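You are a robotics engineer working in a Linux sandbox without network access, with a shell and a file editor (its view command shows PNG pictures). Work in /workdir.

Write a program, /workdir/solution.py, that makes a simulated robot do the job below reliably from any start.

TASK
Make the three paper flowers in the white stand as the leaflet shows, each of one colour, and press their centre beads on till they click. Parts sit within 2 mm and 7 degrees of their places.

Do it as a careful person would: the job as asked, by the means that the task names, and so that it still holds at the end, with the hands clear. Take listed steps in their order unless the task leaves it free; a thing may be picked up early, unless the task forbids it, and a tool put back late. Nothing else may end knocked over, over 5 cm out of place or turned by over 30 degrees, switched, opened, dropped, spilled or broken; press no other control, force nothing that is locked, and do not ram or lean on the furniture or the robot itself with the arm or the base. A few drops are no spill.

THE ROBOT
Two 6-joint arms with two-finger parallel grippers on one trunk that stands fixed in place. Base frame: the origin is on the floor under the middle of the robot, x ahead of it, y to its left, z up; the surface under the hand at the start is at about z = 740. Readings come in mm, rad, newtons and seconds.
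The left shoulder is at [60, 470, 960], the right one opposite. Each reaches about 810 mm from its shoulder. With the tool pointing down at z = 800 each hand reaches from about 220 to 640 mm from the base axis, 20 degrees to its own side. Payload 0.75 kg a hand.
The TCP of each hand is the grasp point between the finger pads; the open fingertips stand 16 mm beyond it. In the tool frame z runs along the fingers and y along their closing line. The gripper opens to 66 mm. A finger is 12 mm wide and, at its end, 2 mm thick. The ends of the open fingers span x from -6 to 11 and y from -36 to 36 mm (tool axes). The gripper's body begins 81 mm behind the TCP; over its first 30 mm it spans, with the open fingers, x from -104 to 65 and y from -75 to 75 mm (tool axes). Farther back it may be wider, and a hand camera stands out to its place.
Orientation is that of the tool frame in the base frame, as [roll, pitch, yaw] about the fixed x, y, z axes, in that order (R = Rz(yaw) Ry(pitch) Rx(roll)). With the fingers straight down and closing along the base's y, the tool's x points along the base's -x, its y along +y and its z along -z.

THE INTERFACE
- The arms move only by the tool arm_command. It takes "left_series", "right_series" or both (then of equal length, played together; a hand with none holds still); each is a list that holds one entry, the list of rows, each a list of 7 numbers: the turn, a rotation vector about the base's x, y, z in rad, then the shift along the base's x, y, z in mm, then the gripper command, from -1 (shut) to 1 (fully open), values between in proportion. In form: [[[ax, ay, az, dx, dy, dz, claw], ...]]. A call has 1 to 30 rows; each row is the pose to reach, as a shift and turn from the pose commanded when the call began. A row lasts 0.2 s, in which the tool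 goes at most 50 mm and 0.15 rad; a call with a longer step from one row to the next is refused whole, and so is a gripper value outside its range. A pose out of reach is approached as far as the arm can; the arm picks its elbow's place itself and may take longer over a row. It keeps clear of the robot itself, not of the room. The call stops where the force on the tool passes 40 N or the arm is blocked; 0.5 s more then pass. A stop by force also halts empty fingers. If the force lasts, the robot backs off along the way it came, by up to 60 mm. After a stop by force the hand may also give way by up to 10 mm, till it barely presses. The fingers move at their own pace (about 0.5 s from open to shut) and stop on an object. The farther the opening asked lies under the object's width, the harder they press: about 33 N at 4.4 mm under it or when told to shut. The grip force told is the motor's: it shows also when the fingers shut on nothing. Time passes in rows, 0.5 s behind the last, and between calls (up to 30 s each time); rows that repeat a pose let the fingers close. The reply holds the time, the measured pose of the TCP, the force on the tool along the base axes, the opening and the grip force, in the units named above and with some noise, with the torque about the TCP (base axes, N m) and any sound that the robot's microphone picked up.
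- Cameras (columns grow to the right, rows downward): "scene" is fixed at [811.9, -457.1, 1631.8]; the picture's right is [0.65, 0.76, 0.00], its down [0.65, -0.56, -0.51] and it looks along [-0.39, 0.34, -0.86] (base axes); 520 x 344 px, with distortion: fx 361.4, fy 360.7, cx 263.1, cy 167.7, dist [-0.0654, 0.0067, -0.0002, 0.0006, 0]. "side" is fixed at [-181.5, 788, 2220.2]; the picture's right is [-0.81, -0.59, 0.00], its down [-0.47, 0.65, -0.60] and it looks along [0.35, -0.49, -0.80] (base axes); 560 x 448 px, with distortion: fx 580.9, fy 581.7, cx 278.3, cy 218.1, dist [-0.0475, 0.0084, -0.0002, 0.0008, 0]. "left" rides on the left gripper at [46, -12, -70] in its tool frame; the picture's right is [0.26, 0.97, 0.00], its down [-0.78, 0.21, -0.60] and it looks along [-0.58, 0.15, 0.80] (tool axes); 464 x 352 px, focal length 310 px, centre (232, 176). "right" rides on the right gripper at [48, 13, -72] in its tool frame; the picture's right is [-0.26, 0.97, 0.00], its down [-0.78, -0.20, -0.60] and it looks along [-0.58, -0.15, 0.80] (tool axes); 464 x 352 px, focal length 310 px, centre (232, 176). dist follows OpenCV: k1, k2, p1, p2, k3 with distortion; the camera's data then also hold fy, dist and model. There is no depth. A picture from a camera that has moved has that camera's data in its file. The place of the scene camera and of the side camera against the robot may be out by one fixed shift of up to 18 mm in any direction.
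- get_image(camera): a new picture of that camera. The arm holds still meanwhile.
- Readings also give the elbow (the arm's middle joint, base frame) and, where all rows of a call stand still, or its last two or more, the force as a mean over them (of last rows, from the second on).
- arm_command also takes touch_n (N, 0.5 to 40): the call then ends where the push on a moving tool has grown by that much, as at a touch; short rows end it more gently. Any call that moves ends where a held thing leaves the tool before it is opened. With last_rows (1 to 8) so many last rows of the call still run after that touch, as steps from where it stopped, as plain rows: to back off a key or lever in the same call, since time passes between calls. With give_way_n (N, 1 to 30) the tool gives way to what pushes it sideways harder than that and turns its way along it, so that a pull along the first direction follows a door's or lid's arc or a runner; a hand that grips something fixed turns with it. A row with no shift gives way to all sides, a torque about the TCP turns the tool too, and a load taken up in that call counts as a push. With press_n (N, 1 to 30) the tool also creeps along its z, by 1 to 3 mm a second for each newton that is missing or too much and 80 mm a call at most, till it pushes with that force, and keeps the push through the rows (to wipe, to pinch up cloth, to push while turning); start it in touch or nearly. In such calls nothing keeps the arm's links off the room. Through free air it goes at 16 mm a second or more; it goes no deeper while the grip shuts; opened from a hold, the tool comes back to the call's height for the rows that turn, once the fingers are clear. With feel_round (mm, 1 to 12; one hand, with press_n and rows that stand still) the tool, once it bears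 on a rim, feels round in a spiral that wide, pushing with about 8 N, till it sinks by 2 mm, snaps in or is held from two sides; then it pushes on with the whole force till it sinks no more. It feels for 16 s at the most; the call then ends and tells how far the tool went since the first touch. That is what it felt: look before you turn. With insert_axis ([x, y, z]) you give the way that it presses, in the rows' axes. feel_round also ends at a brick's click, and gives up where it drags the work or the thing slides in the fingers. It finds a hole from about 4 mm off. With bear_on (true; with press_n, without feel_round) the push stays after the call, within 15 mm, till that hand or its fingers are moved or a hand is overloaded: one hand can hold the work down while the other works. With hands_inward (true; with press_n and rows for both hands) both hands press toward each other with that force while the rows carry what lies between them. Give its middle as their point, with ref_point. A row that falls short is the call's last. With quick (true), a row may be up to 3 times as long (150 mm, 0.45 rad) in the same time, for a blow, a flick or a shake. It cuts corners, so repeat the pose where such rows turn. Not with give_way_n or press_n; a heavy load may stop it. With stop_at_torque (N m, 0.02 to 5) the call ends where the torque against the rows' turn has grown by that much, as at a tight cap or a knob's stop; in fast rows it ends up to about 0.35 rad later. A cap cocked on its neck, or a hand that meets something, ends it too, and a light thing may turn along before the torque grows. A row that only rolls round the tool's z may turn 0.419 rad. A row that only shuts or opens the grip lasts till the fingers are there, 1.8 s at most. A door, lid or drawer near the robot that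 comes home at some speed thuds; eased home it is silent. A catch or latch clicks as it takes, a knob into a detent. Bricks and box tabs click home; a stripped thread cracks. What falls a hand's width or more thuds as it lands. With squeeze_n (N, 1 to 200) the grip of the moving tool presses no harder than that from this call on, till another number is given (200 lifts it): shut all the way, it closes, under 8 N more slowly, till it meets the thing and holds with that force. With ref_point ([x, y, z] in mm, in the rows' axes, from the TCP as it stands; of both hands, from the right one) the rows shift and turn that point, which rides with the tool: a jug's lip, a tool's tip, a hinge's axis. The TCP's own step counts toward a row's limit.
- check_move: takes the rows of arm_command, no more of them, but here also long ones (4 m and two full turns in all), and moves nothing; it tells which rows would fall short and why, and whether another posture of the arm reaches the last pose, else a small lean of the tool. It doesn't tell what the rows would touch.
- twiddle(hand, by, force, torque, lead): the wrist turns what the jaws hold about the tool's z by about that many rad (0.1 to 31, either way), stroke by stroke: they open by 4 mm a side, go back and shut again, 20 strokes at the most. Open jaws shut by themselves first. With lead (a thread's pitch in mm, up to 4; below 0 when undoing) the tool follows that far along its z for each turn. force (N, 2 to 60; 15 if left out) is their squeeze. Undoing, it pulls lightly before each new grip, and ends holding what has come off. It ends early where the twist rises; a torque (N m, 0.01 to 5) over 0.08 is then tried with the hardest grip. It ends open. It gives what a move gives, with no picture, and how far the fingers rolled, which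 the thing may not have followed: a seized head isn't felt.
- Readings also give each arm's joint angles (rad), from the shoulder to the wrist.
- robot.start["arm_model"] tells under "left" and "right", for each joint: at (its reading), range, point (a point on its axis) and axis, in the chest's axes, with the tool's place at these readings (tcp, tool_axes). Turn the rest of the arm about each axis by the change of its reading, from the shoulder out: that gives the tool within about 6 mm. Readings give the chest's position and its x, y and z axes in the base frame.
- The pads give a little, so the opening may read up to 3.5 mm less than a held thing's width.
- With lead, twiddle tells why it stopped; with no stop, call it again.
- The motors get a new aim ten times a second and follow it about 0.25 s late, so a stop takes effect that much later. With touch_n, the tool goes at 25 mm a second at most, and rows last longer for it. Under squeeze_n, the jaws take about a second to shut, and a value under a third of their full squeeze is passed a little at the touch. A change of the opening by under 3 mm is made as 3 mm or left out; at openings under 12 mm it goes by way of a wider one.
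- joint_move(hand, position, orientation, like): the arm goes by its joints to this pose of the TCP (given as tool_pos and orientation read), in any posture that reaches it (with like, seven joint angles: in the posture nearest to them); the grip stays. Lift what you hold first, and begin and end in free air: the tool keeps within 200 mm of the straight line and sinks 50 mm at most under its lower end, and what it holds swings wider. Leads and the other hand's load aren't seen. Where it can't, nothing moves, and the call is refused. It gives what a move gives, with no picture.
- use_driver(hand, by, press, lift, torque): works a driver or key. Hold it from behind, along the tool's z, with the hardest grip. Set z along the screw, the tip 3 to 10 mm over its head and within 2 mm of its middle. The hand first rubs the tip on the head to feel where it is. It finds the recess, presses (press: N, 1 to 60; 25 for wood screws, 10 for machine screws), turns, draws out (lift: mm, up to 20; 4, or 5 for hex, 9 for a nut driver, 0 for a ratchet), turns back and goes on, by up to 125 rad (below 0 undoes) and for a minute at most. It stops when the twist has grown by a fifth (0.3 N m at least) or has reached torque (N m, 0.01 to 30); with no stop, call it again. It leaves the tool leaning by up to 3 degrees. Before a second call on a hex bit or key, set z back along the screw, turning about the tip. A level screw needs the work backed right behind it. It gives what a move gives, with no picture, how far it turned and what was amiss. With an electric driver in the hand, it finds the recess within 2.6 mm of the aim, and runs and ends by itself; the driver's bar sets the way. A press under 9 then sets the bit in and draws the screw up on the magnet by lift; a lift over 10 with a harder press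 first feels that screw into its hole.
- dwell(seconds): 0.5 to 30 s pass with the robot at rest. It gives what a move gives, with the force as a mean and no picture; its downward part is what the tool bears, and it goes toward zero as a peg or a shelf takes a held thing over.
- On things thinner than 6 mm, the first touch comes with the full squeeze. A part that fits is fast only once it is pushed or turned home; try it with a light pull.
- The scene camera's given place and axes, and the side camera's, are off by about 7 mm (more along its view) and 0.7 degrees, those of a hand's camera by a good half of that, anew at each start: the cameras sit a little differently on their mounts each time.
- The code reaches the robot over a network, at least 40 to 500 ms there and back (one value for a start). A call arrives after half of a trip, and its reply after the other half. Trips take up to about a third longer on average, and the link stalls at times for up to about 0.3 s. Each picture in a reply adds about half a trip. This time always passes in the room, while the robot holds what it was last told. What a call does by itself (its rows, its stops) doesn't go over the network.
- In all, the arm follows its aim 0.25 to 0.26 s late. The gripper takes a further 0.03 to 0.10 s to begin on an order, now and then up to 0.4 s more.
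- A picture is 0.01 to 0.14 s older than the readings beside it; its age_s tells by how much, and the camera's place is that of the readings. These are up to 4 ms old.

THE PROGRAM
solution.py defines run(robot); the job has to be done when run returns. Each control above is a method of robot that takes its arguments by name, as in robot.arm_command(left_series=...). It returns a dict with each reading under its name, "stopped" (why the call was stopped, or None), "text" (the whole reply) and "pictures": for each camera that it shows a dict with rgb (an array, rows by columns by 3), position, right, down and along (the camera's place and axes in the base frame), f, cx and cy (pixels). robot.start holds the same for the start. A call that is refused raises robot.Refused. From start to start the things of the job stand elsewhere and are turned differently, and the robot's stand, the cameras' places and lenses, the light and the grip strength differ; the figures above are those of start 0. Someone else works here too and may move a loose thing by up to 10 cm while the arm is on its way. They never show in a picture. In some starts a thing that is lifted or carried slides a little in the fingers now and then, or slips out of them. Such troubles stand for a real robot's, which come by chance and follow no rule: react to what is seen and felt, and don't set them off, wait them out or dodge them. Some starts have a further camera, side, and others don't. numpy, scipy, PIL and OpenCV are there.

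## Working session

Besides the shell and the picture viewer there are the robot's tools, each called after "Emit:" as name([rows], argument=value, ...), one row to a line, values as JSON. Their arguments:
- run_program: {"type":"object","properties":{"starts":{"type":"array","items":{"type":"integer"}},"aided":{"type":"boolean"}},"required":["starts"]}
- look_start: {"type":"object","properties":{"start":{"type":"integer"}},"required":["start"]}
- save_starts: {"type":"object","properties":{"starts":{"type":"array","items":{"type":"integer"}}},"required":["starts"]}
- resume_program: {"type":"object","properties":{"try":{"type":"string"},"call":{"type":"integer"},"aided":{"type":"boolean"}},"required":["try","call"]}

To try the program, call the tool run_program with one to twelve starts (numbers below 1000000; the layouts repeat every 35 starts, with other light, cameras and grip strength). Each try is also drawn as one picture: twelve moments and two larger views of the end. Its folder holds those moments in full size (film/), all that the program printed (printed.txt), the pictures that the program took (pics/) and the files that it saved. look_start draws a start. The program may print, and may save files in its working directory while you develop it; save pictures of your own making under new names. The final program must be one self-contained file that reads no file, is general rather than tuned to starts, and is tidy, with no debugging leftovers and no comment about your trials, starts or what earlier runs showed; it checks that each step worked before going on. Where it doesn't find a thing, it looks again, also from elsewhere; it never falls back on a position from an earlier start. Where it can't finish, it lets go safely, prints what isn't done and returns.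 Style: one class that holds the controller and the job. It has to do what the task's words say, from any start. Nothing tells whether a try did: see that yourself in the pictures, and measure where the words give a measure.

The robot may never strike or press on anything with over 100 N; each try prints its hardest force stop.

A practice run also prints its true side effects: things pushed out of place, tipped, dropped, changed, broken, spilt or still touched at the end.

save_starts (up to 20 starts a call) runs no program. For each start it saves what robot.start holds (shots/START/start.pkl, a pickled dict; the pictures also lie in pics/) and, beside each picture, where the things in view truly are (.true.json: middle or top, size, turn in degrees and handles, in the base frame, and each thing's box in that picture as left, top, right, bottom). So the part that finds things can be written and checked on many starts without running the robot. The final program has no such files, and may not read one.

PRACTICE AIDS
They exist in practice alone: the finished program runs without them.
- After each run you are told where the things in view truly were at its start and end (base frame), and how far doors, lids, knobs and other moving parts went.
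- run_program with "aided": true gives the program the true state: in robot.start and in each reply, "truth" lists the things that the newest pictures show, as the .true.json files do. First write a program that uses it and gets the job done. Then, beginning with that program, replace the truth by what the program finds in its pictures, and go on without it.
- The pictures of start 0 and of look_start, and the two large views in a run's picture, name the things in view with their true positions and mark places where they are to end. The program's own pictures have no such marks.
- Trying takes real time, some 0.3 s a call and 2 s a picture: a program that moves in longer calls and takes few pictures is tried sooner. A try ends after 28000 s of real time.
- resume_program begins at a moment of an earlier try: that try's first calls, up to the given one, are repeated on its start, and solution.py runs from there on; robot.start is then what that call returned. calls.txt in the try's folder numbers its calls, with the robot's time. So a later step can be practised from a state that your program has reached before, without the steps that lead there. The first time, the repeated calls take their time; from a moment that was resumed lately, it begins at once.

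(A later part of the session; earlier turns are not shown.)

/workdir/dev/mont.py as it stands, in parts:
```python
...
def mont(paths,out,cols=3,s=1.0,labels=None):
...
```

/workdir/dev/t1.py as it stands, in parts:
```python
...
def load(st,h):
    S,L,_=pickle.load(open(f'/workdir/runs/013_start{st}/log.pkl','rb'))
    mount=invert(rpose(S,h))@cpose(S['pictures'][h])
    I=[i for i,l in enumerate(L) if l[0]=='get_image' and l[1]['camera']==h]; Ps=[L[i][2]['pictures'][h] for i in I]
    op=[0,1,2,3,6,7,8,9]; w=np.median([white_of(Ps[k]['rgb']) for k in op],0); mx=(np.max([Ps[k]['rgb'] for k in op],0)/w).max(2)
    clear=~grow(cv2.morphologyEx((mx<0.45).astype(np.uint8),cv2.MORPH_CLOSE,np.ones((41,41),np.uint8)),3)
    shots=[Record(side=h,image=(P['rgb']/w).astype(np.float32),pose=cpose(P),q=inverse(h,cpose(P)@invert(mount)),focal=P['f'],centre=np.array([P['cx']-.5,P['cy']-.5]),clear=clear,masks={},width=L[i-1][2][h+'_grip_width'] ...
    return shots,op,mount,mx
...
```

```bash
cd /workdir; cat src/f_move.py; cat dev/rec.py
```

```text
    # ------------------------------------------------------------ moving

    def take_readings(self, reply):
        self.reply = reply
        if self.bead and "snap" in reply["text"]:
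            self.bead.clicked = True
        for side, arm in self.arms.items():
            arm.joints, arm.opening = read_joints(reply, side), reply[side + "_grip_width"]

    def send(self, side, aims, **options):
        """Plays commanded poses, one a row."""
        arm = self.arms[side]
        arm.parked, aims = False, in_rows(arm.aim, aims)
        for first in range(0, len(aims), 21):
            batch = aims[first:first + 21]
            rows = [[*map(float, turn_between(arm.aim, aim)), *map(float, aim[:3, 3] - arm.aim[:3, 3]), arm.grip]
                    for aim in batch]
            self.take_readings(self.robot.arm_command(**{side + "_series": [rows]}, **options))
            arm.aim = batch[-1]
            if self.reply["stopped"] or "out of reach" in self.reply["text"]:
                self.guess_aim(side)
                raise RuntimeError(f"the {side} arm stopped ({self.reply['stopped'] or 'out of reach'})")

    def guess_aim(self, side):
        """Reckons from the readings what the arm has been told, where that is no longer known."""
        arm = self.arms[side]
        arm.aim, arm.synced = forward(side, arm.joints - self.band(side, arm.joints).mean(0)), False

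    def jump(self, side, aim):
        """Goes through free air to a commanded pose, which makes the arm's aim known exactly."""
        self.take_readings(self.robot.joint_move(
            hand=side, position=aim[:3, 3].tolist(), like=joint_readings(side, inverse(side, aim)),
            orientation=Rotation.from_matrix(aim[:3, :3]).as_euler("xyz").tolist()))
        self.arms[side].aim, self.arms[side].synced = aim, True

    def set_opening(self, side, opening):
        """Sets the opening that the next rows ask for."""
        self.arms[side].grip = float(np.clip(2 * opening / OPEN - 1, -1, 1))

    def band(self, side, joints):
        """The least and the most by which each joint at rest leads its command."""
        arm, (sag, friction) = self.arms[side], joint_loads(side, joints)
        return sag + arm.bias + np.outer([-1, 1], friction * arm.roughness)

    def follow(self, side, path):
        """Moves along a finely sampled path of joint readings, with the commands leading by the friction."""
        arm = self.arms[side]
        bands = np.linspace(self.band(side, path[0]), self.band(side, path[-1]), len(path) - 1)
        lead, commands = path[0] - inverse(side, arm.aim), []
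        for before, joints, band in zip(path, path[1:], bands):
            lead = np.clip(lead - 4 * (joints - before), *band)
            commands.append(joints - lead)
        aims, rows = forward(side, np.array(commands)), [arm.aim]
        for k, aim in enumerate(aims[1:]):
            left = length(aims[-1, :3, 3] - aim[:3, 3])
            if (length(aim[:3, 3] - rows[-1][:3, 3]) > min(46, 10 + 0.8 * left)
                    or length(turn_between(rows[-1], aim)) > 0.145):
                rows.append(aims[k])
        self.send(side, rows[1:] + [aims[-1]] * 2)

    def path_through(self, side, poses):
        """Joint readings from the present ones through true poses, finely sampled."""
        knots = [self.arms[side].joints, *(self.joints_for(side, pose) for pose in poses)]
        pieces = [np.linspace(a, b, int(np.abs((b - a) * [1, 1, 1, .5, .5, .4]).sum() / 0.006) + 2)[1:]
                  for a, b in zip(knots, knots[1:])]
        return np.concatenate([knots[:1], *pieces])

    def travel(self, side, pose, alone=True):
        """Takes the tool to a pose by the lowest way that has room, arriving from above."""
        arm, other = self.arms[side], OTHER[side]
        if alone and not self.arms[other].parked:
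            self.park(other)
        if not arm.synced:
            self.jump(side, arm.aim)
        start, best = self.tool_pose(side), None
        obstacles = np.r_[self.obstacles(), arm_balls(other, self.arms[other].joints)]
        opening = max(arm.opening, (arm.grip + 1) * OPEN / 2)
        enough = min(22, self.room(side, np.array([start, pose]), opening, obstacles).min() - 2)
        for height in (0, 830, 880, 930, 980, 1030):
            rise = np.arange(start[2, 3] + 25, height + 25, 25) - start[2, 3]
            fall = np.arange(pose[2, 3] + 12, max(height + 25, pose[2, 3] + 13), 25)[::-1] - pose[2, 3]
            knots = [shifted(start, up * UP) for up in rise] + [shifted(pose, up * UP) for up in fall]
            path = self.path_through(side, [within_reach(side, knot) for knot in knots] + [pose])
            poses = self.tool_pose(side, path[::5])
            away = np.minimum(*(length((poses - end)[:, :3].reshape(-1, 12) * np.tile([80, 80, 80, 1], 3))
                                for end in (start, pose)))
            spare = (self.room(side, poses, opening, obstacles) - np.minimum(enough + 0.15 * away, 25)).min()
            if best is None or spare > best[0]:
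                best = spare, path
            if spare >= 0:
                break
        print('travel', side, height, round(float(best[0]), 1), len(best[1])) if height or best[0] < 0 else None  # DEBUG
        self.follow(side, best[1])
        lead = arm.joints - inverse(side, arm.aim)
        if np.abs(lead - np.clip(lead, *self.band(side, arm.joints)))[:3].max() > 0.016:
            print('implausible lead', side, (1000 * lead).round(), (1000 * self.band(side, arm.joints)).round())  # DEBUG
            self.guess_aim(side)
            self.jump(side, arm.aim)

    def park(self, side):
        """Takes a hand out of the other's way."""
        arm = self.arms[side]
        rest = frame([290, 450 * MIRROR[side], 1080], leaning(np.pi, 0))
        if self.overview:
            self.travel(side, rest @ frame(axes=rotation(2, np.clip(arm.joints[5], -2.4, 2.4))), alone=False)
        else:
            self.jump(side, rest)
        arm.parked = True

    def best_aim(self, side, joints, aim, goal, point, seconds, force):
        """The next command that most surely brings a point of the tool to its place in the goal pose.

        Small turns only unsettle the wrist, so the command keeps its orientation if that is nearly right.
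        """
        wanted = self.joints_for(side, goal)
        band, step = self.band(side, wanted) - give_under(side, wanted, point, force), wanted - joints
        fresh = forward(side, wanted - band.mean(0) + np.clip(step / 0.004, -1, 1) * (band[1] - band[0]) / 2)
        if length(turn_between(aim, fresh)) < (0.02 if length(step) > 0.04 else 0.05):
            fresh = frame(fresh[:3, 3], aim[:3, :3])
        weights = np.array([1, 1, 0.3])
        levers = weights @ jacobian(side, wanted)[:3] ** 2
        draws = np.random.default_rng(0).normal(size=(600, 3))
        draws[0] = 0
        for spread in (3.0, 1.0, 0.3):
            tries = shifted(fresh, draws * spread * [1, 1, 1.5])
            rests, variances = after_friction(joints, inverse(side, tries), band, seconds)
            misses = apply(self.tool_pose(side, rests), point) - apply(goal, point)
            best = np.argmin(misses ** 2 @ weights + variances @ levers)
            fresh = tries[best]
        return fresh, rests[best]

    def glide(self, side, goal, point=FINGERTIPS, pace=8.0, rest=1, force=None):
        """Moves straight to a near pose, so many mm a row, and rests there for some rows.

        In free air it learns from the outcome. In touch it is given the force that the point is to exert.
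        """
        arm = self.arms[side]
        start, before = self.tool_pose(side), arm.joints
        swing = turn_between(start, goal)
        way = apply(goal, point) - apply(start, point)
        count = int(max(length(way) / pace, length(swing) / 0.08)) + 1
        joints, aims = before, [arm.aim]
        arm.bias *= 0.9 if force is None else 1.0
        for k in range(1, count + 1):
            axes = turn(swing * k / count) @ start[:3, :3]
            pose = frame(apply(start, point) + way * k / count - axes @ point, axes)
            aim, joints = self.best_aim(side, joints, aims[-1], pose, point, 1.0 + 0.2 * rest if k == count else 0.2,
                                        np.zeros(3) if force is None else force)
            aims.append(aim)
        self.send(side, aims[1:] + aims[-1:] * rest)
        if force is not None:
            return
        surprise, step = np.clip(arm.joints - joints, -0.008, 0.008), arm.joints - before
        arm.bias += 0.26 * surprise
        dragged = -np.sign(step) * (np.abs(step) > 0.003) * surprise / joint_loads(side, joints)[1]
        arm.roughness = np.clip(arm.roughness + 0.04 * dragged, 0.7, 1.4)

    def steer(self, side, goal, point=FINGERTIPS, within=(1.0, 1.0), tries=4, pace=8.0):
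        """Glides, and corrects, till the tool's point is within so many mm of its place, sideways and in height.

        It doesn't push on where something is in the way. Returns the miss that is left.
        """
        for k in range(tries + 1):
            miss = apply(self.tool_pose(side), point) - apply(goal, point)
            if k == tries or (k and length(miss) > 7) or (length(miss[:2]) < within[0] and abs(miss[2]) < within[1]):
                return miss
            self.glide(side, goal, point, pace, rest=14 if length(miss) < 2 else 1)

    def rise(self, side, height, pace=7.0):
        self.glide(side, within_reach(side, shifted(self.tool_pose(side), height * UP), 602), pace=pace)

    def resting_parts(self, but=None):
        """The parts, save one, that have a known place and aren't in a hand."""
        skipped = [but, *(arm.held.part for arm in self.arms.values() if arm.held)]
        return [part for part in self.parts if part.pose is not None and not any(part is other for other in skipped)]

    def obstacles(self, but=None):
        """All that is known to stand on the table, as balls: x, y, z, radius."""
        things = [thing for thing in [self.stand, *self.resting_parts(but)] if thing.pose is not None]
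        return np.concatenate([self.fixtures, *(as_balls(thing.kind, thing.pose) for thing in things)])

    def room(self, side, poses, opening, obstacles, load=True):
        """For each pose, the least gap from the hand and its load to the obstacles, the boards and the robot's body."""
        held = self.arms[side].held if load else None
        corners = apply(poses, hand_corners(opening))
        gaps = [(corners[..., 2] - (BOARD_Z if load else np.minimum(self.floor_under(corners, 40), BOARD_Z))).min(-1)]
        gaps.append(body_gap(side, forward(side, self.joints_for(side, poses)), opening))
        if load:
            gaps.append(apply(poses, FINGERTIPS)[:, 2] - BOARD_Z - 4)
        wrists = apply(poses, [0, 0, -90])
        pairs = np.nonzero(cdist(wrists, obstacles[:, :3]) < 200 + obstacles[:, 3])
        local = np.einsum("nij,ni->nj", poses[pairs[0], :3, :3], obstacles[pairs[1], :3] - poses[pairs[0], :3, 3])
        near = hand_gap(local, opening)
        if held:
            shape = SHAPES[held.part.kind]
            inside = apply(invert(held.pose), local)
            beyond = np.maximum(np.abs(inside - shape.centre) - np.ptp(shape.points, axis=0) / 2, 0)
            near = np.minimum(near, length(beyond))
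            gaps.append(apply(poses @ held.pose, shape.balls[:, :3])[..., 2].min(-1) - BOARD_Z - 4)
        gaps = np.min(gaps, 0)
        np.minimum.at(gaps, pairs[0], near - obstacles[pairs[1], 3])
        return gaps

    def look(self, side):
        """A picture from the hand's camera, with the camera's true place."""
        arm, picture = self.arms[side], self.robot.get_image(camera=side)["pictures"][side]
        shot = Record(side=side, image=(picture["rgb"] / arm.white).astype(np.float32), joints=arm.joints,
                      opening=arm.opening, focal=picture["f"], centre=np.array([picture["cx"], picture["cy"]]) - 0.5,
                      tool=self.tool_pose(side), masks={})
        shot.pose = shot.tool @ arm.model.mount
        shot.clear = self.past_fingers(shot)
        arm.shot = shot
        return shot

    def look_round(self, side, offset):
        """Takes one hand's pictures of the whole table, from its usual places shifted by an offset."""
        shots = []
        self.set_opening(side, OPEN)
        for *place, azimuth, tilt in OVERVIEW[side]:
            azimuth = np.radians(azimuth) + heading(place - SHOULDER[side])
            self.travel(side, within_reach(side, frame(place + offset, leaning(azimuth, np.radians(tilt)))))
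            shots.append(self.look(side))
        return shots

    def new_offset(self):
        """A shift that makes each round of pictures differ from those before it."""
        self.rounds += 1
        return apply(frame(axes=rotation(2, 2.4 * self.rounds)), [22.0, 0.0, 0.0]) * (self.rounds > 1)

import pickle as _pickle, time as _time, sys as _sys, traceback as _tb
np.set_printoptions(suppress=True,linewidth=200)
_LIMIT=2200
class _Rec:
    def __init__(s,r,first=0): s._r=r; s.start=r.start; s.Refused=r.Refused; s.log=[]; s.notes=[]; s.pics=0; s.shots=open('shots.seq','wb'); s.marks=open('marks.seq','wb'); s.t0=_time.time(); s.first=first
    def n(s): return s.first+len(s.log)
    def __getattr__(s,n):
        f=getattr(s._r,n)
        def g(**k):
            try: r=f(**k)
            except s.Refused as e: s.log.append((n,k,str(e))); print('REFUSED',n,e); raise
            s.log.append((n,k,{a:b for a,b in r.items() if a!='pictures'}))
            if n!='get_image':
                for l in r['text'].split('\n'):
                    if l.strip() and not l.startswith(('left_','right_','chest','clock','taken','truth')) and 'allow a turn' not in l: print('  [%d]'%s.n(),l[:160])
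            return r
        return g
def _light(s): return Record(**{**{k:v for k,v in vars(s).items() if k!='logs'},'image':s.image.astype(np.float16),'masks':{}})
def _snapshot(F):
    d=dict(F.__dict__); d['robot']=None; d['overview']=[1]; d['reply']=None; d['plain']=None if F.plain is None else F.plain.astype(np.uint8)
    keep={h:a.shot for h,a in F.arms.items()}
    for a in F.arms.values(): a.shot=a.shot and Record(**{**{k:v for k,v in vars(a.shot).items() if k!='logs'},'image':np.zeros((1,1,3)),'masks':{},'clear':np.packbits(a.shot.clear)})
    b=_pickle.dumps(d)
    for h,a in F.arms.items(): a.shot=keep[h]
    return b
def _seq(path):
    f=open(path,'rb')
    while True:
        try: yield _pickle.load(f)
        except Exception: return
def _restore(folder,call):
    import os
    marks=dict(_seq(folder+'/marks.seq')) if os.path.exists(folder+'/marks.seq') else _pickle.load(open(folder+'/marks.pkl','rb'))
    F=Florist.__new__(Florist); base=_pickle.load(open(folder+'/base.pkl','rb')); F.__dict__=_pickle.loads(marks[call]); F.overview=base[0]
    F.plain=base[1] if F.plain is None else F.plain.astype(np.float32)
    for s in F.overview+[a.shot for a in F.arms.values()]:
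        s.image=s.image.astype(np.float32)
        if s.clear.ndim==1: s.clear=np.unpackbits(s.clear).reshape(352,464)>0; s.image=np.zeros((352,464,3),np.float32)
    return F
def _resume(robot,folder,call):
    F=_restore('/workdir/runs/'+folder,call); F.robot=_Rec(robot,call); F.take_readings(robot.start); return F
def _save(F):
    r=F.robot
    _pickle.dump(([_light(s) for s in F.overview],F.plain),open('base.pkl','wb')); _pickle.dump(('end',_snapshot(F)),r.marks); r.marks.close(); r.shots.close()
    _pickle.dump((None,r.log,r.notes),open('log.pkl','wb'))
    print('calls',r.n(),'pics',r.pics,'clock',F.reply['clock'],'real s',round(_time.time()-r.t0),'cpu',round(_time.process_time()),'MB',__import__('resource').getrusage(0).ru_maxrss//1024)
def _p(T):
    return '%s tilt %.1f az %.0f yaw %.1f'%(T[:3,3].round(1).tolist(),np.degrees(np.arccos(np.clip(abs(T[2,2]),0,1))),np.degrees(heading(T[:,2])),np.degrees(heading(T[:,0])))
_look=Florist.look
def _look2(self,side):
    s=_look(self,side); r=self.robot; s.call=r.n(); h=self.arms[side].held
    im=cv2.imencode('.png',np.clip(s.image*self.arms[side].white+.5,0,255).astype(np.uint8))[1]
    by=_sys._getframe(1).f_code.co_name; r.pics+=1
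    _pickle.dump(Record(**{**vars(s),'image':im,'white':self.arms[side].white,'clear':np.packbits(s.clear),'masks':{},'held':h and (h.part.kind,h.part.colour,h.pose.copy()),'by':by}),r.shots)
    print('   pic %d call %d %s %s'%(r.pics-1,s.call,side,by)) if by!='look_round' else None
    return s
Florist.look=_look2
_advance=Florist.advance
def _advance2(self,kind,flower):
    if self.reply['clock']>_LIMIT: raise TimeoutError('dev limit')
    r=self.robot; _pickle.dump((r.n(),_snapshot(self)),r.marks); print('== call %d t %.0f %s %s'%(r.n(),self.reply['clock'],kind,flower and flower.colour))
    return _advance(self,kind,flower)
Florist.advance=_advance2
_glide=Florist.glide
def _glide2(self,side,goal,point=FINGERTIPS,pace=8.0,rest=1,force=None):
    a=self.arms[side]; j0=a.joints; aim0=a.aim; m0=apply(self.tool_pose(side),point)-apply(goal,point); _glide(self,side,goal,point,pace,rest,force)
    self.robot.notes.append(dict(call=self.robot.n(),side=side,m0=m0,m1=apply(self.tool_pose(side),point)-apply(goal,point),rest=rest,force=force,j0=j0,j1=a.joints,aim0=aim0,aim=a.aim,goal=goal,point=point))
Florist.glide=_glide2
def _work(F):
    """runs the job with the printout in a file, and shows only its essentials"""
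    out=_sys.stdout; _sys.stdout=open('trace.txt','w',buffering=1)
    try: F.work()
    except Exception: _tb.print_exc(file=_sys.stdout)
    finally:
        _save(F); _sys.stdout.close(); _sys.stdout=out
        L=open('trace.txt').read().split('\n'); T=[l[:110] for l in L if l.startswith(('Trouble','A ','The three','calls','Traceback'))]+[l for l in L if l.startswith('Not done')][:1]
        print('\n'.join(T[-5:]))
```

```bash
cd /workdir; sed -n 816,880p runs/033_start71/trace.txt | cut -c1-210; cat src/h_plan.py; cat dev/lg.py
```

```text
== call 817 t 1499 bead purple
   pic 201 call 820 right views_of
travel right 830 5.6 264
   pic 202 call 822 right views_of
loose brown [ 614. -268.] 745.0 bead 0.013 [620.2, -271.5, 747.8] tilt 84.4 az 151 yaw 128.4
== call 822 t 1510 bead purple
plan bead right cost 9.0 take 0.2 grasp 20 relay
travel right 880 4.7 565
   pic 203 call 825 right pick
check bead [620.3, -271.5, 747.5] tilt 90.0 az 151 yaw 151.1 -> [620.9, -271.4, 752.1] tilt 90.0 az 151 yaw 151.3 0.009
shut bead right 13.8 miss [ 0.2 -0.1  0.7] [607.6, -264.1, 764.0] tilt 20.0 az -29 yaw -28.7
   pic 204 call 833 right pick
load bead moved [-0.2  0.  -0. ] turn [ 0. -0. -0.] miss 0.266 shown 0.90 13.8
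== call 833 t 1538 bead purple
put down [428.0, -524.0, 740.0] tilt 0.0 az 0 yaw 0.0 [434.1, -517.8, 763.2] tilt 47.4 az -135 yaw 45.0 8.8
travel right 830 5.8 589
== call 840 t 1555 bead purple
implausible lead right [ 68.  -4.   2.   9.   8. -10.] [[-4.  5. -2. -4. -5. -5.]
 [ 5. 32. 14.  1. -1.  6.]]
   pic 205 call 843 right views_of
  [844] stops so far: 1
  [844] stopped in row 7 (right hand): the arm was blocked; the commanded pose is now the measured one
Trouble: the right arm stopped (stopped in row 7 (right hand): the arm was blocked; the commanded pose is now the measured one).
  [845] stops so far: 1
== call 845 t 1564 bead purple
  [846] stops so far: 1
  [847] stops so far: 1
implausible lead right [113.  53.  40.  63.  12.  -9.] [[-3.  6. -2. -6. -5. -7.]
 [ 5. 33. 13. -3. -1.  4.]]
  [848] stops so far: 1
   pic 206 call 849 right views_of
  [850] stops so far: 2
  [850] stopped in row 6 (right hand): the arm was blocked; the commanded pose is now the measured one
Trouble: the right arm stopped (stopped in row 6 (right hand): the arm was blocked; the commanded pose is now the measured one).
== call 850 t 1570 bead purple
  [851] stops so far: 2
  [852] stops so far: 3, the hardest at 41 N
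  [852] stopped in row 4 (right hand): the force on the tool passed its limit at 41 N (the readings are from after the stop); the commanded pose is now the measured one
Trouble: the right arm stopped (stopped in row 4 (right hand): the force on the tool passed its limit at 41 N (the readings are from after the stop); the commanded pose is now the measured one).
== call 852 t 1572 bead purple
  [853] stops so far: 3, the hardest at 41 N
  [854] stops so far: 4, the hardest at 41 N
  [854] stopped in row 5 (right hand): the force on the tool passed its limit at 40 N (the readings are from after the stop); the commanded pose is now the measured one
Trouble: the right arm stopped (stopped in row 5 (right hand): the force on the tool passed its limit at 40 N (the readings are from after the stop); the commanded pose is now the measured one).
== call 854 t 1574 bead purple
  [855] stops so far: 4, the hardest at 41 N
  [856] stops so far: 4, the hardest at 41 N
implausible lead right [119.   3.  31.  61.  43.  65.] [[-3.  6. -2. -6. -5. -7.]
 [ 5. 30. 14. -3. -1.  4.]]
  [857] stops so far: 4, the hardest at 41 N
   pic 207 call 858 right views_of
  [859] stops so far: 4, the hardest at 41 N
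   pic 208 call 860 right views_of
  [861] stops so far: 4, the hardest at 41 N
   pic 209 call 862 right views_of
loose brown [ 430. -522.] 745.0 bead 0.048 [429.6, -524.5, 741.6] tilt 7.9 az 108 yaw 0.6
patches [(0.67, [430.0, -522.0, 755.0]), (0.37, [228.0, -234.0, 755.0])]
  [863] stops so far: 4, the hardest at 41 N
   pic 210 call 864 right views_of
  [865] the right forearm leant on something, up to 21 N
  [865] stops so far: 5, the hardest at 41 N
  [865] stopped in row 12 (right hand): the arm was blocked (forearm on something outside); the commanded pose is now the measured one
Trouble: the right arm stopped (stopped in row 12 (right hand): the arm was blocked (forearm on something outside); the commanded pose is now the measured one).
  [866] stops so far: 5, the hardest at 41 N
== call 866 t 1591 bead purple

    # ------------------------------------------------------------ choosing grasps

    def pose_costs(self, side, poses, opening, obstacles, headroom, slack=0.0, least=0.0, keep=None):
        """How poor tool poses are, for the arm and for the room round the hand; infinite for those that won't do.

        Slack (0 to 1) widens the joints' ranges, and least is the gap that the hand needs. With keep, only so many poses
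        along the last axis are considered: those that suit the arm best.
        """
        costs = sum(strain(self.joints_for(side, shifted(poses, up * UP)), slack) for up in (0, headroom))
        ends = apply(poses, finger_ends(opening))
        if keep:
            costs[costs > np.sort(costs, -1)[..., :keep].max(-1, keepdims=True)] = np.inf
        able = np.isfinite(costs)
        if able.any():
            gaps = np.minimum(*(self.room(side, shifted(poses[able], up * UP), opening, obstacles, load=False)
                                for up in (0, 20)))
            clear = (ends[able][..., 2] - self.floor_under(ends[able])).min(-1) > 0.5 - 1.5 * slack
            costs[able] += np.where(clear & (gaps > least), 2 * np.exp(np.minimum(max(least, 0) - gaps, 9) / 4), np.inf)
        return costs

    def easiest(self, stages, costs, opening, obstacles):
        """The hand, and which of some choices with their costs, to go through stages that each have a pose for each choice."""
        totals = []
        for side, arm in self.arms.items():
            joints = self.joints_for(side, stages[0])
            totals.append(sum(self.pose_costs(side, poses, opening, obstacles, 30) for poses in stages) + costs
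                          + 0.1 * length(joints - arm.joints) + 0.5 * np.abs(joints[:, 3]) + 1.5 * arm.parked)
        if np.min(totals) == np.inf:
            raise RuntimeError("neither hand gets to the spot")
        hand, best = np.unravel_index(np.argmin(totals), np.shape(totals))
        return SIDES[hand], best

    def obstacles_round(self, pose):
        """The obstacles save the flower that a pose lies on."""
        obstacles = self.obstacles()
        return obstacles[length(obstacles[:, :2] - pose[:2, 3]) > SHAPES["large"].radius + 4]

    def take_costs(self, part, pose, slack=0.0, keep=None, later=False):
        """The costs of picking a part up from a pose, now or later when the flowers stand, by hand, grasp and turn."""
        table, obstacles = GRASPS[part.kind], self.obstacles(but=part)
        if later:
            obstacles = np.concatenate([obstacles, *(as_balls(kind, self.seat(kind, flower)) for kind, flower in product(STACK, self.flowers))])
        usable = table.fallen == has_fallen(part.kind, pose)
        tools = pose @ table.symmetry @ table.poses[usable, None]
        costs = np.full((len(SIDES), len(usable), len(table.symmetry)), np.inf)
        for k, side in enumerate(SIDES):
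            costs[k, usable] = self.pose_costs(side, tools, span(part.kind, pose, slack)[1], obstacles, 40, slack, -3 * slack, keep)
        if part.kind in ROUND:
            costs[:, usable] += np.where(np.abs(tools[..., 2, 1]) < 0.1, 0, np.inf)
        return costs + table.costs[:, None]

    def give_costs(self, side, part, grasps, goal, leans=None, slack=0.0, keep=None):
        """Tool poses that bring a part to a goal, and their costs, by grasp and then by turn and lean.

        A part that will right itself may be let go leaning about the fingers' closing line.
        """
        shape, table, leans = SHAPES[part.kind], GRASPS[part.kind], leans or {0: 0.0}
        leant = grasps[:, None] @ frame(axes=rotation(1, np.radians(list(leans))))
        tools = (goal @ table.symmetry[:, None] @ leant[:, None]).reshape(len(grasps), -1, 4, 4)
        carried = tools @ invert(grasps)[:, None]
        shifts = apply(goal, shape.centre) - apply(carried, shape.centre)
        shifts[..., 2] = lowest(shape, goal) - (carried[..., 2, :] @ np.c_[shape.hull, np.ones(len(shape.hull))].T).min(-1)
        tools, opening, obstacles = shifted(tools, shifts), min(table.width + 6, OPEN), self.obstacles(but=part)
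        ends = apply(tools, finger_ends(opening))
        lowest_corner = (tools[..., 2, :] @ np.c_[hand_corners(0), np.ones(40)].T).min(-1)
        lifts = np.maximum((self.floor_under(ends) + 1 - ends[..., 2]).max(-1), np.maximum(BOARD_Z + 3 - lowest_corner, 0))
        tools = shifted(tools, lifts[..., None] * UP)
        if part.kind == "bead":
            obstacles = obstacles[length(obstacles[:, :2] - goal[:2, 3]) > SHAPES["small"].radius + 3]
        costs = self.pose_costs(side, tools, opening, obstacles, 35, slack, -2.5 * slack, keep)
        if part.kind == "stem" and goal[2, 2] > 0.9:
            costs[~looks_down(tools)] = np.inf
        return tools, costs + lifts / 2 + np.tile(list(leans.values()), len(table.symmetry))

    def goal_costs(self, part, goal, leans=None, keep=None):
        """The cost of bringing a part to a goal, by hand and grasp."""
        return np.array([self.give_costs(side, part, GRASPS[part.kind].poses, goal, leans, keep=keep)[1].min(1) for side in SIDES])

    def final_costs(self, part, flower):
        """The cost of putting a part in its place, by hand and grasp.

        The camera has to see that place from above, and a bead goes on only if it was taken upright.
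        """
        table, costs = GRASPS[part.kind], self.goal_costs(part, self.release_pose(part.kind, flower))
        return np.where(looks_down(table.poses) & ~(table.fallen & (part.kind != "stem")), costs, np.inf)

    def rests(self, part, lying):
        """Poses at which a part can be put down on the bare table, within reach of both hands or close to one.

        A stem stands only in a free hole, and the card can also lie across the stand.
        """
        shape = SHAPES[part.kind]
        if part.kind == "stem" and not lying:
            return [self.seat("stem", flower) for flower in self.flowers if not self.stem_in(flower, but=part)]
        cells = GRID[::6, ::6].reshape(-1, 2)
        obstacles = self.obstacles(but=part)
        gaps = np.minimum(on_grid(self.plain, cells), (cdist(cells, obstacles[:, :2]) - obstacles[:, 3]).min(1))
        cells, gaps = cells[gaps > shape.radius + 10], gaps[gaps > shape.radius + 10]
        reaches = np.array([length(cells - SHOULDER[side][:2]) for side in SIDES])
        cramped = 3 * np.maximum(shape.radius + 45 - gaps, 0)
        places = []
        for merit, count in ((reaches.max(0), 3 if lying else 8), *((np.abs(reach - 400), 2 if lying else 4) for reach in reaches)):
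            costs = merit + cramped
            for _ in range(min(count, len(cells))):
                places.append(cells[np.argmin(costs)])
                costs = costs + 1000 * (length(cells - places[-1]) < 35)
        if lying:
            turns = [side_axes(part.kind, angle) for angle in np.arange(12) * np.pi / 6]
        else:
            turns = rotation(2, {"card": np.arange(8) * np.pi / 8, "bead": [0]}.get(part.kind, [0, SIXTH / 2]))
        poses = [resting(shape, place, axes, self.floor_under(np.r_[place, 0])) for place in places for axes in turns]
        bodies = [as_balls(part.kind, pose) for pose in poses]
        free = [pose for pose, body in zip(poses, bodies) if (on_grid(self.plain, body) > body[:, 3] + 4).all()
                and self.floor_under(body[:, :3], 14).max() == self.floor_under(body[:, :3], -10).min()
                and (cdist(body[::3, :2], obstacles[:, :2]) - obstacles[:, 3]).min() > 10]
        return free + [self.stand.pose @ frame([x, 0, 0], rotation(2, angle)) for x in (-50, 0, 50)
                       for angle in np.radians(np.arange(40, 141, 20)) if part.kind == "card"]

    def detours(self, part, flower, lying):
        """Rests for a part, what it costs to go on from each, and what it costs to go on by them from each grasp."""
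        rests = self.rests(part, False) + (self.rests(part, True) if lying else [])
        if not rests:
            return Record(rests=[], onward=[], costs=np.full((len(SIDES), len(GRASPS[part.kind].poses)), np.inf))
        takes = np.array([self.take_costs(part, rest, keep=3, later=part.shaded).min(2) for rest in rests])
        gives = np.array([self.goal_costs(part, *release_at(part, rest), keep=3) for rest in rests])
        costs = final = self.final_costs(part, flower)
        for _ in range(3):
            onward = (takes + np.minimum(final, costs)).min((1, 2)) + RELAY
            costs = (gives + onward[:, None, None]).min(0)
        return Record(rests=rests, onward=onward, costs=costs)

    def plan(self, part, flower, due):
        """The hand and grasp with which to take a part to its place if it is due there, or first to a rest."""
        table, roomy = GRASPS[part.kind], self.take_costs(part, part.pose)
        takes = np.minimum(roomy, self.take_costs(part, part.pose, slack=1.0) + SQUEEZE_IN)
        final = costs = self.final_costs(part, flower) + (0 if due else np.inf)
        detours = None
        for lying in (False, True)[:1 + (part.kind in ROUND and has_fallen(part.kind, part.pose))]:
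            if takes.min() < np.inf and (takes.min(2) + costs).min() > RELAY * (1 + 2 * lying):
                detours = self.detours(part, flower, lying)
                costs = np.minimum(final, detours.costs)
        totals = takes + costs[..., None]
        if totals.min() == np.inf:
            part.sure, part.misses = False, part.misses + 2
            raise RuntimeError(f"no grasp is found for a {part.colour} {NAMES[part.kind]}")
        hand, grasp, turned = np.unravel_index(np.argmin(totals), totals.shape)
        print('plan', part.kind, SIDES[hand], 'cost %.1f' % totals.min(), 'take %.1f' % takes[hand, grasp, turned], 'grasp', grasp, 'relay' if final[hand, grasp] > costs[hand, grasp] else 'direct')  # DEBUG
        return Record(side=SIDES[hand], grasp=table.symmetry[turned] @ table.poses[grasp],
                      slack=roomy[hand, grasp, turned] > takes[hand, grasp, turned],
                      detours=detours if final[hand, grasp] > costs[hand, grasp] else None)

    def choose(self, parts, flower):
        """Of some like parts, the one to use for a flower, minding the flowers that still need one."""
        if len(parts) == 1:
            return parts[0]
        flowers = [flower] + [other for other in self.flowers if other is not flower and not self.laid(parts[0].kind, other)]
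        takes = [self.take_costs(part, part.pose).min(2) for part in parts]
        finals = [self.final_costs(parts[0], each) for each in flowers[:len(parts)]]
        costs = [[min((take + final).min(), 2 * RELAY + min(take.min(), 50)) for take in takes] for final in finals]
        return parts[linear_sum_assignment(costs * np.linspace(1.2, 1, len(parts))[:, None])[1][0]]

    def seat(self, kind, flower):
        """Where a part belongs."""
        if kind == "card":
            return shifted(self.stand.pose, -RECESS * UP)
        height, spin, _ = STACK[kind]
        return self.stand.pose @ frame([flower.x, 0, height - flower.depth], rotation(2, spin))

    def release_pose(self, kind, flower):
        """Where a part is let go, to drop into its place."""
        if kind == "stem":
            return shifted(self.seat(kind, flower), (flower.depth - RECESS - ENTRY) * UP)
        return shifted(self.seat(kind, flower), (RECESS + 5.0 if kind == "card" else STACK[kind][2]) * UP)

    def on_pin(self, kind, flower):
        """Where a part lies on a flower's stem as that leans."""
        return shifted(self.seat(kind, flower), flower.lean * STACK[kind][0] / STEM)

    def laid(self, kind, flower):
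        """The part that has been put in a place, or None."""
        return next((part for part in self.parts if part.kind == kind and part.placed is (flower or self.stand)), None)

    def laid_under(self, kind, flower):
        """The part that a flower's part of some kind rests on."""
        kinds = list(STACK)
        return self.laid(kinds[kinds.index(kind) - 1], flower)

    def stem_in(self, flower, but=None):
        """The stem, save one, that stands in a flower's hole, or None."""
        return next((part for part in self.resting_parts(but) if part.kind == "stem" and part.pose[2, 2] > 0.9
                     and length(part.pose[:3, 3] - self.seat("stem", flower)[:3, 3]) < 12), None)

    def pin_top(self, flower):
        return apply(self.seat("stem", flower), STEM * UP) + flower.lean
"""lg.py run side from to: the calls"""
exec(open('/workdir/dev/off.py').read())
run,side,a,b=sys.argv[1],sys.argv[2],int(sys.argv[3]),int(sys.argv[4])
L=pickle.load(open(f'/workdir/runs/{run}/log.pkl','rb'))[1]
for i in range(a-1,b):
    n,k,r=L[i]
    if n=='get_image': print(i+1,'pic'); continue
    rows=k.get(side+'_series',[[None]])[0]
    print(i+1,n[:3],len(rows),None if rows[-1] is None else (np.round(rows[-1][3:6],1),round((rows[-1][6]+1)*33,1)),k.get('squeeze_n'),'pos',r[side+'_tool_pos'],'open',r[side+'_grip_width'],'gf',r[side+'_grasp_force'],'F',r[side+'_ft_force'])
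```

```bash
cd /workdir; python3 dev/lg.py 033_start71 right 834 866 | cut -c1-150; ls runs/033_start71 runs/033_start71/film; python3 - <<'E'
import pickle
L=pickle.load(open('/workdir/runs/033_start71/log.pkl','rb'))[1]
for i in (839,841,843,846,849,851,855,864):
    r=L[i][2]; print(i+1,r['right_joint angles'],r['right_elbow'],r['right_orientation'])
E
```

```text
834 arm 21 (array([ -89. , -168.5,   17. ]), 0.0) None pos [517.4, -423.5, 819.4] open 13.8 gf 15.0 F [7.6, 2.2, -2.9]
835 arm 19 (array([-85.5, -87.6, -60.1]), 0.0) None pos [431.0, -509.1, 771.4] open 13.8 gf 15.3 F [-4.5, -0.5, 1.6]
836 arm 3 (array([ -0.5,  -1.2, -11. ]), 0.0) None pos [430.6, -510.3, 761.2] open 13.8 gf 14.6 F [-3.2, -0.4, 2.4]
837 arm 3 (array([-0.6, -0.1, -5.1]), 0.0) None pos [430.1, -510.4, 757.1] open 13.8 gf 14.7 F [-5.5, 0.8, 4.8]
838 arm 2 (array([0., 0., 0.]), 0.0) 4 pos [430.6, -510.5, 756.8] open 14.4 gf 5.3 F [-4.9, 0.0, 4.5]
839 arm 3 (array([0., 0., 0.]), 27.0) 5 pos [431.6, -510.9, 756.0] open 27.6 gf 0.0 F [-1.8, 0.1, 1.8]
840 arm 7 (array([ 5.3,  2.4, 44.6]), 27.0) None pos [433.8, -510.9, 790.9] open 27.6 gf 0.1 F [2.8, -0.4, -2.9]
841 arm 16 (array([  3.1, -21.1,   1.2]), 66.0) None pos [445.8, -503.3, 808.4] open 66.0 gf 0.0 F [-1.7, 13.1, 8.9]
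842 joi 1 None None pos [445.4, -502.8, 808.4] open 66.0 gf 0.2 F [-0.4, -0.5, -0.4]
843 pic
844 arm 9 (array([-20.2, -52.5, -16. ]), 66.0) None pos [441.4, -481.5, 820.7] open 66.0 gf 0.0 F [-3.0, 2.1, 0.8]
845 arm 7 (array([-0.5,  1.3, 39.4]), 66.0) None pos [442.9, -481.4, 852.6] open 66.0 gf 0.1 F [2.4, -1.1, -3.3]
846 joi 1 None None pos [440.7, -480.3, 856.4] open 66.0 gf 0.2 F [2.0, -0.6, -2.7]
847 arm 6 (array([  4.5, -61.7,  79.6]), 66.0) None pos [446.1, -484.1, 924.0] open 66.0 gf 0.1 F [-2.2, 24.3, -18.4]
848 joi 1 None None pos [446.0, -483.5, 923.9] open 66.0 gf 0.2 F [3.3, -1.5, 0.7]
849 pic
850 arm 9 (array([ -57.5, -107.2,    0.6]), 66.0) None pos [427.3, -483.2, 947.1] open 66.0 gf 0.0 F [-3.1, 2.8, 0.0]
851 joi 1 None None pos [427.4, -482.8, 947.4] open 66.0 gf 0.2 F [0.7, -0.7, -0.8]
852 arm 5 (array([ 14. , -64. ,  -7.5]), 66.0) None pos [434.3, -483.4, 944.3] open 66.0 gf 0.2 F [3.2, -1.2, -0.1]
853 joi 1 None None pos [434.0, -483.5, 944.1] open 66.0 gf 0.2 F [2.5, 0.0, 0.1]
854 arm 5 (array([  7. , -63.9,  -5.3]), 66.0) None pos [436.3, -483.6, 947.0] open 66.0 gf 0.1 F [-1.1, 0.5, -0.6]
855 joi 1 None None pos [436.1, -483.3, 947.1] open 66.0 gf 0.0 F [-0.4, -1.0, -0.6]
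856 arm 5 (array([  5.1, -63.7,  -8.1]), 66.0) None pos [439.4, -485.9, 946.2] open 66.0 gf 0.0 F [-16.0, 36.1, 3.1]
857 joi 1 None None pos [439.5, -484.6, 946.8] open 66.0 gf 0.0 F [3.3, -0.1, -0.5]
858 pic
859 arm 7 (array([ -9.3,  29.1, -16.4]), 66.0) None pos [431.1, -458.1, 936.4] open 66.0 gf 0.1 F [0.9, 0.0, 1.4]
860 pic
861 arm 10 (array([-51.6, -30.6,  -1.2]), 66.0) None pos [378.8, -486.5, 935.9] open 66.0 gf 0.2 F [0.8, 0.8, 2.4]
862 pic
863 arm 7 (array([  65.4,  -25.8, -132.8]), 66.0) None pos [441.8, -510.0, 799.1] open 66.0 gf 0.1 F [-4.7, 0.6, 1.1]
864 pic
865 arm 12 (array([  1.9, -36.4,  -2.9]), 66.0) None pos [457.1, -487.5, 809.7] open 66.0 gf 0.0 F [-1.4, 0.7, -0.4]
866 arm 7 (array([ 1.9, -1. , 41.3]), 66.0) None pos [458.3, -487.6, 845.1] open 66.0 gf 0.1 F [1.6, 0.4, -3.1]
runs/033_start71:
base.pkl
calls.txt
film
film.png
log.pkl
marks.seq
pics
printed.txt
shots.seq
solution.py
trace.txt

runs/033_start71/film:
00_0s.png
01_42s.png
02_118s.png
03_177s.png
04_287s.png
05_403s.png
06_624s.png
07_858s.png
08_1057s.png
09_1235s.png
10_1519s.png
11_1729s.png
840 [0.117, 0.787, 0.0, 1.504, -0.436, 1.532, 2.597] [313.1, -440.0, 1129.9] [-3.063, 0.785, 0.867]
842 [-0.269, 0.593, 0.0, 1.676, 0.38, 1.26, 0.476] [269.0, -528.1, 1176.3] [3.059, -0.501, 2.229]
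844 [-0.363, 0.524, 0.0, 1.869, 0.747, 1.166, 0.588] [247.9, -542.0, 1190.0] [2.983, -0.71, 1.796]
847 [-0.311, 0.328, 0.0, 1.717, 0.557, 1.41, 0.958] [206.1, -516.9, 1225.1] [-3.141, -0.611, 1.693]
850 [-0.414, 0.14, 0.0, 1.979, 0.799, 1.25, 1.002] [151.9, -511.0, 1249.2] [3.046, -0.749, 1.408]
852 [-0.351, 0.194, 0.0, 1.857, 0.648, 1.316, 1.19] [169.1, -510.0, 1243.0] [-3.079, -0.637, 1.337]
856 [-0.337, 0.195, 0.0, 1.829, 0.607, 1.309, 1.206] [170.0, -509.1, 1242.8] [-3.1, -0.597, 1.367]
865 [-0.321, 0.709, 0.0, 1.571, 0.585, 1.428, 0.483] [288.0, -546.0, 1148.9] [2.988, -0.756, 2.138]
```

```bash
cd /workdir; python3 - <<'E'
import cv2,numpy as np
a=cv2.imread('runs/033_start71/film/11_1729s.png'); b=cv2.imread('runs/033_start71/film/00_0s.png'); print(a.shape)
import glob
print(glob.glob('runs/033_start71/pics/*')[:10])
E
grep -n "def body_gap" -B1 -A22 src/*.py | cut -d- -f3- ; grep -n "def strain" -A22 src/a_geometry.py; grep -n "def arm_balls" -A14 src/*.py | cut -d- -f3-; grep -n "def within_reach" -A12 src/*.py| cut -d- -f3-
```

```text
(400, 640, 3)
['runs/033_start71/pics/147_right.json', 'runs/033_start71/pics/321_left.json', 'runs/033_start71/pics/1013_right.json', 'runs/033_start71/pics/266_left.png', 'runs/033_start71/pics/609_left.json', 'runs/033_start71/pics/493_left.png', 'runs/033_start71/pics/591_left.json', 'runs/033_start71/pics/266_left.json', 'runs/033_start71/pics/820_left.png', 'runs/033_start71/pics/690_left.json']

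src/b_shapes.py:175:def body_gap(side, poses, opening):
    """How far the hand keeps from the robot's own stand and from the arm's base, at poses as they are read."""
    corners, angles = apply(poses, np.r_[finger_ends(opening), hand_corners(opening)]), np.linspace(0, np.pi / 2, 7)
    beyond = (corners - BODY_EDGE) @ np.array([np.cos(angles), 0 * angles, np.sin(angles)])
    edge = beyond.reshape(len(poses), -1, 8, len(angles)).min(2).max(2) - [14, 14, 2, 8, -3, 8, -8]
    offsets = corners - SHOULDER[side] + 60 * UP
    offsets[..., 2] = np.maximum(offsets[..., 2], 0)
    return np.minimum(edge.min(1), length(offsets).min(1) - 95)


def arm_balls(side, joints):
    """A hand and its forearm as obstacles."""
    tool = forward(side, joints)
    hand = np.array([(0, 0, 0, 38), (0, 0, -50, 70), (0, 0, -100, 85), (-70, 0, -115, 50), (0, 0, -165, 65)])
    elbow = SHOULDER[side] + rotation(2, joints[0]) @ rotation(1, joints[1])[:, 0] * LINKS[0]
    return np.r_[np.c_[apply(tool, hand[:, :3]), hand[:, 3]], balls(np.linspace(apply(tool, -LINKS[2] * UP), elbow, 6), 60)]


def finger_ends(opening):
    """Corners of the two fingertips and of the fingers a little way up."""
    corners = np.r_[box_corners((-1.4, 8.7), (0, 2), (TIP,)), box_corners((-4.9, 10.7), (0, 6), (6,))] + [0, opening / 2, 0]
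    return np.r_[corners, corners * [1, -1, 1]]

179:def strain(joints, slack=0.0):
180-    """Grows as a posture nears the end of what the arm does well; infinite beyond it and a share of the slack."""
181-    spare = np.minimum(joints - JOINT_LOW, JOINT_HIGH - joints)
182-    cost = np.exp(-np.maximum(spare, -JOINT_SLACK) / [0.1, 0.04, 0.15, 0.5, 0.15, 0.05]).sum(-1)
183-    return np.where((spare + slack * JOINT_SLACK).min(-1) > 0, cost, np.inf)
184-
185-
186-def within_reach(side, pose, reach=585.0):
187-    """The pose, drawn back toward the shoulder till the wrist is within a reach of it."""
188-    wrist = pose[:3, 3] - LINKS[2] * pose[:3, 2] - SHOULDER[side]
189-    excess = length(wrist[:2]) - np.sqrt(reach ** 2 - wrist[2] ** 2)
190-    return shifted(pose, -max(excess, 0) * unit(wrist * [1, 1, 0]))
191-
192-
193-def joint_loads(side, joints):
194-    """By how much the arm's weight makes each joint lead its command, and how much friction can add or take."""
195-    fore = LINKS[1] * np.cos(joints[1] + joints[2])
196-    wrist = fore + LINKS[0] * np.cos(joints[1])
197-    sag = [0, 0.0366 * wrist, 0.0247 * fore, 0, 0, 0] - jacobian(side, joints)[2] * [0, 0.0052, 0.0106, 0.032, 0.0233, 0]
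198-    return sag / 1000, np.array([4.5, 2.7 + 0.0208 * wrist, 8.2, 2.0, 2.1, 4.8]) / 1000
199-
200-
201-def after_friction(joints, commands, band, seconds):
src/b_shapes.py:185:def arm_balls(side, joints):
    """A hand and its forearm as obstacles."""
    tool = forward(side, joints)
    hand = np.array([(0, 0, 0, 38), (0, 0, -50, 70), (0, 0, -100, 85), (-70, 0, -115, 50), (0, 0, -165, 65)])
    elbow = SHOULDER[side] + rotation(2, joints[0]) @ rotation(1, joints[1])[:, 0] * LINKS[0]
    return np.r_[np.c_[apply(tool, hand[:, :3]), hand[:, 3]], balls(np.linspace(apply(tool, -LINKS[2] * UP), elbow, 6), 60)]


def finger_ends(opening):
    """Corners of the two fingertips and of the fingers a little way up."""
    corners = np.r_[box_corners((-1.4, 8.7), (0, 2), (TIP,)), box_corners((-4.9, 10.7), (0, 6), (6,))] + [0, opening / 2, 0]
    return np.r_[corners, corners * [1, -1, 1]]


def pinch_point(tilt, depth):
src/a_geometry.py:186:def within_reach(side, pose, reach=585.0):
    """The pose, drawn back toward the shoulder till the wrist is within a reach of it."""
    wrist = pose[:3, 3] - LINKS[2] * pose[:3, 2] - SHOULDER[side]
    excess = length(wrist[:2]) - np.sqrt(reach ** 2 - wrist[2] ** 2)
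    return shifted(pose, -max(excess, 0) * unit(wrist * [1, 1, 0]))


def joint_loads(side, joints):
    """By how much the arm's weight makes each joint lead its command, and how much friction can add or take."""
    fore = LINKS[1] * np.cos(joints[1] + joints[2])
    wrist = fore + LINKS[0] * np.cos(joints[1])
    sag = [0, 0.0366 * wrist, 0.0247 * fore, 0, 0, 0] - jacobian(side, joints)[2] * [0, 0.0052, 0.0106, 0.032, 0.0233, 0]
    return sag / 1000, np.array([4.5, 2.7 + 0.0208 * wrist, 8.2, 2.0, 2.1, 4.8]) / 1000
```

View /workdir/runs/033_start71/film.png

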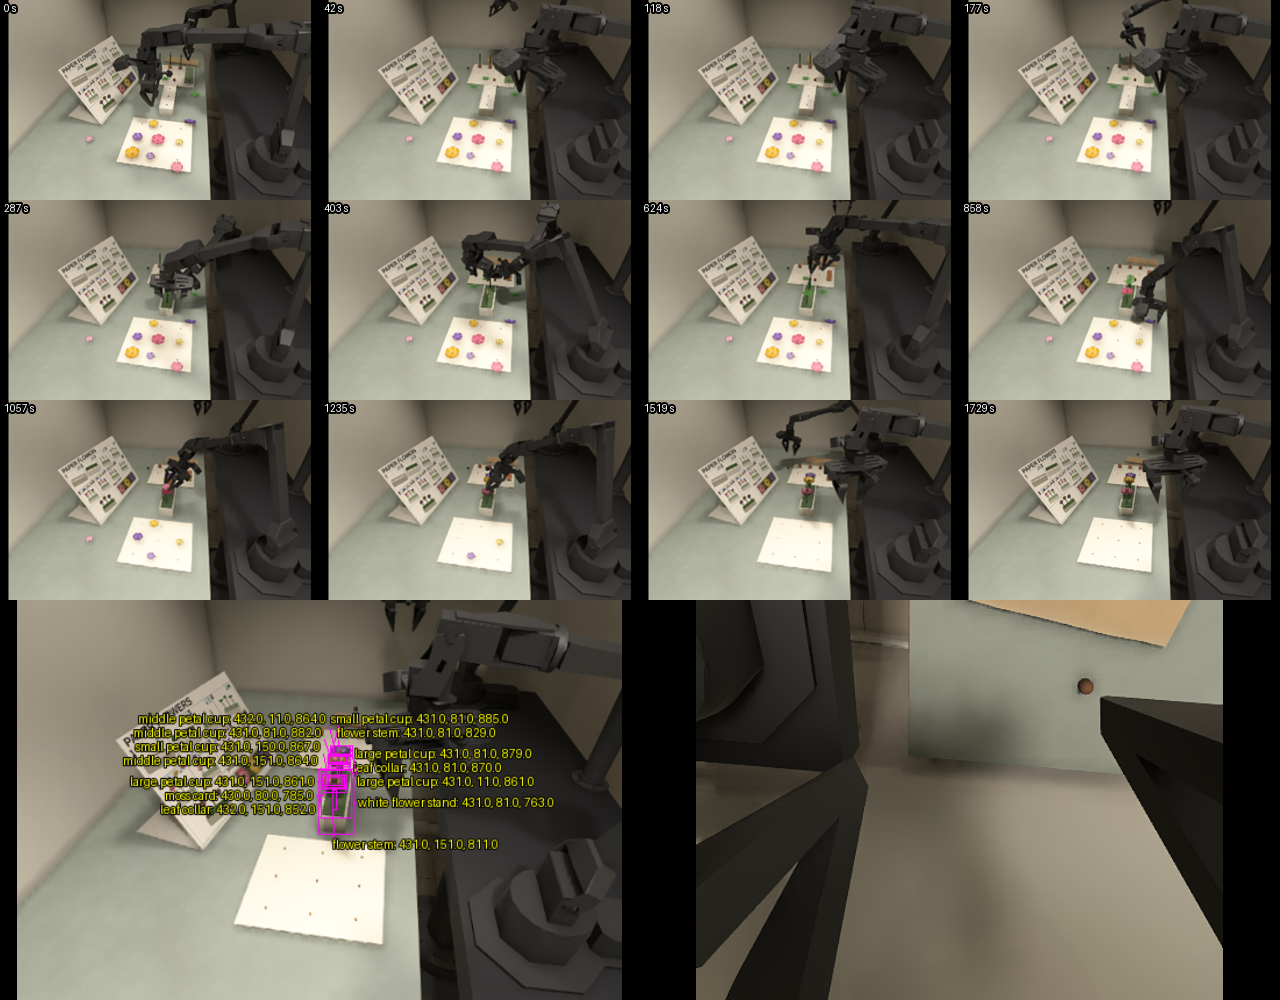

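```bash
cd /workdir; ls shots | tr '\n' ' '; ls shots/0 shots/0/pics; python3 - <<'E'
import cv2,numpy as np,glob,sys
sys.path.insert(0,'dev'); from mont import mont
ims=[];lab=[]
for s in (0,1,2,3,4,5,6,7,8,9,10,11):
    f=glob.glob(f'shots/{s}/pics/*scene.png')
    ims.append(cv2.imread(f[0])); lab.append(str(s))
mont(ims,'view/a.png',4,0.75,lab)
E
```

```text
0 1 10 11 12 13 14 15 16 17 18 19 2 20 21 22 23 24 25 26 27 28 29 3 30 31 32 33 34 4 5 6 7 8 9 shots/0:
pics
start.pkl

shots/0/pics:
000_left.json
000_left.png
000_left.true.json
000_right.json
000_right.png
000_right.true.json
000_scene.json
000_scene.png
000_scene.true.json
000_side.json
000_side.png
000_side.true.json
```

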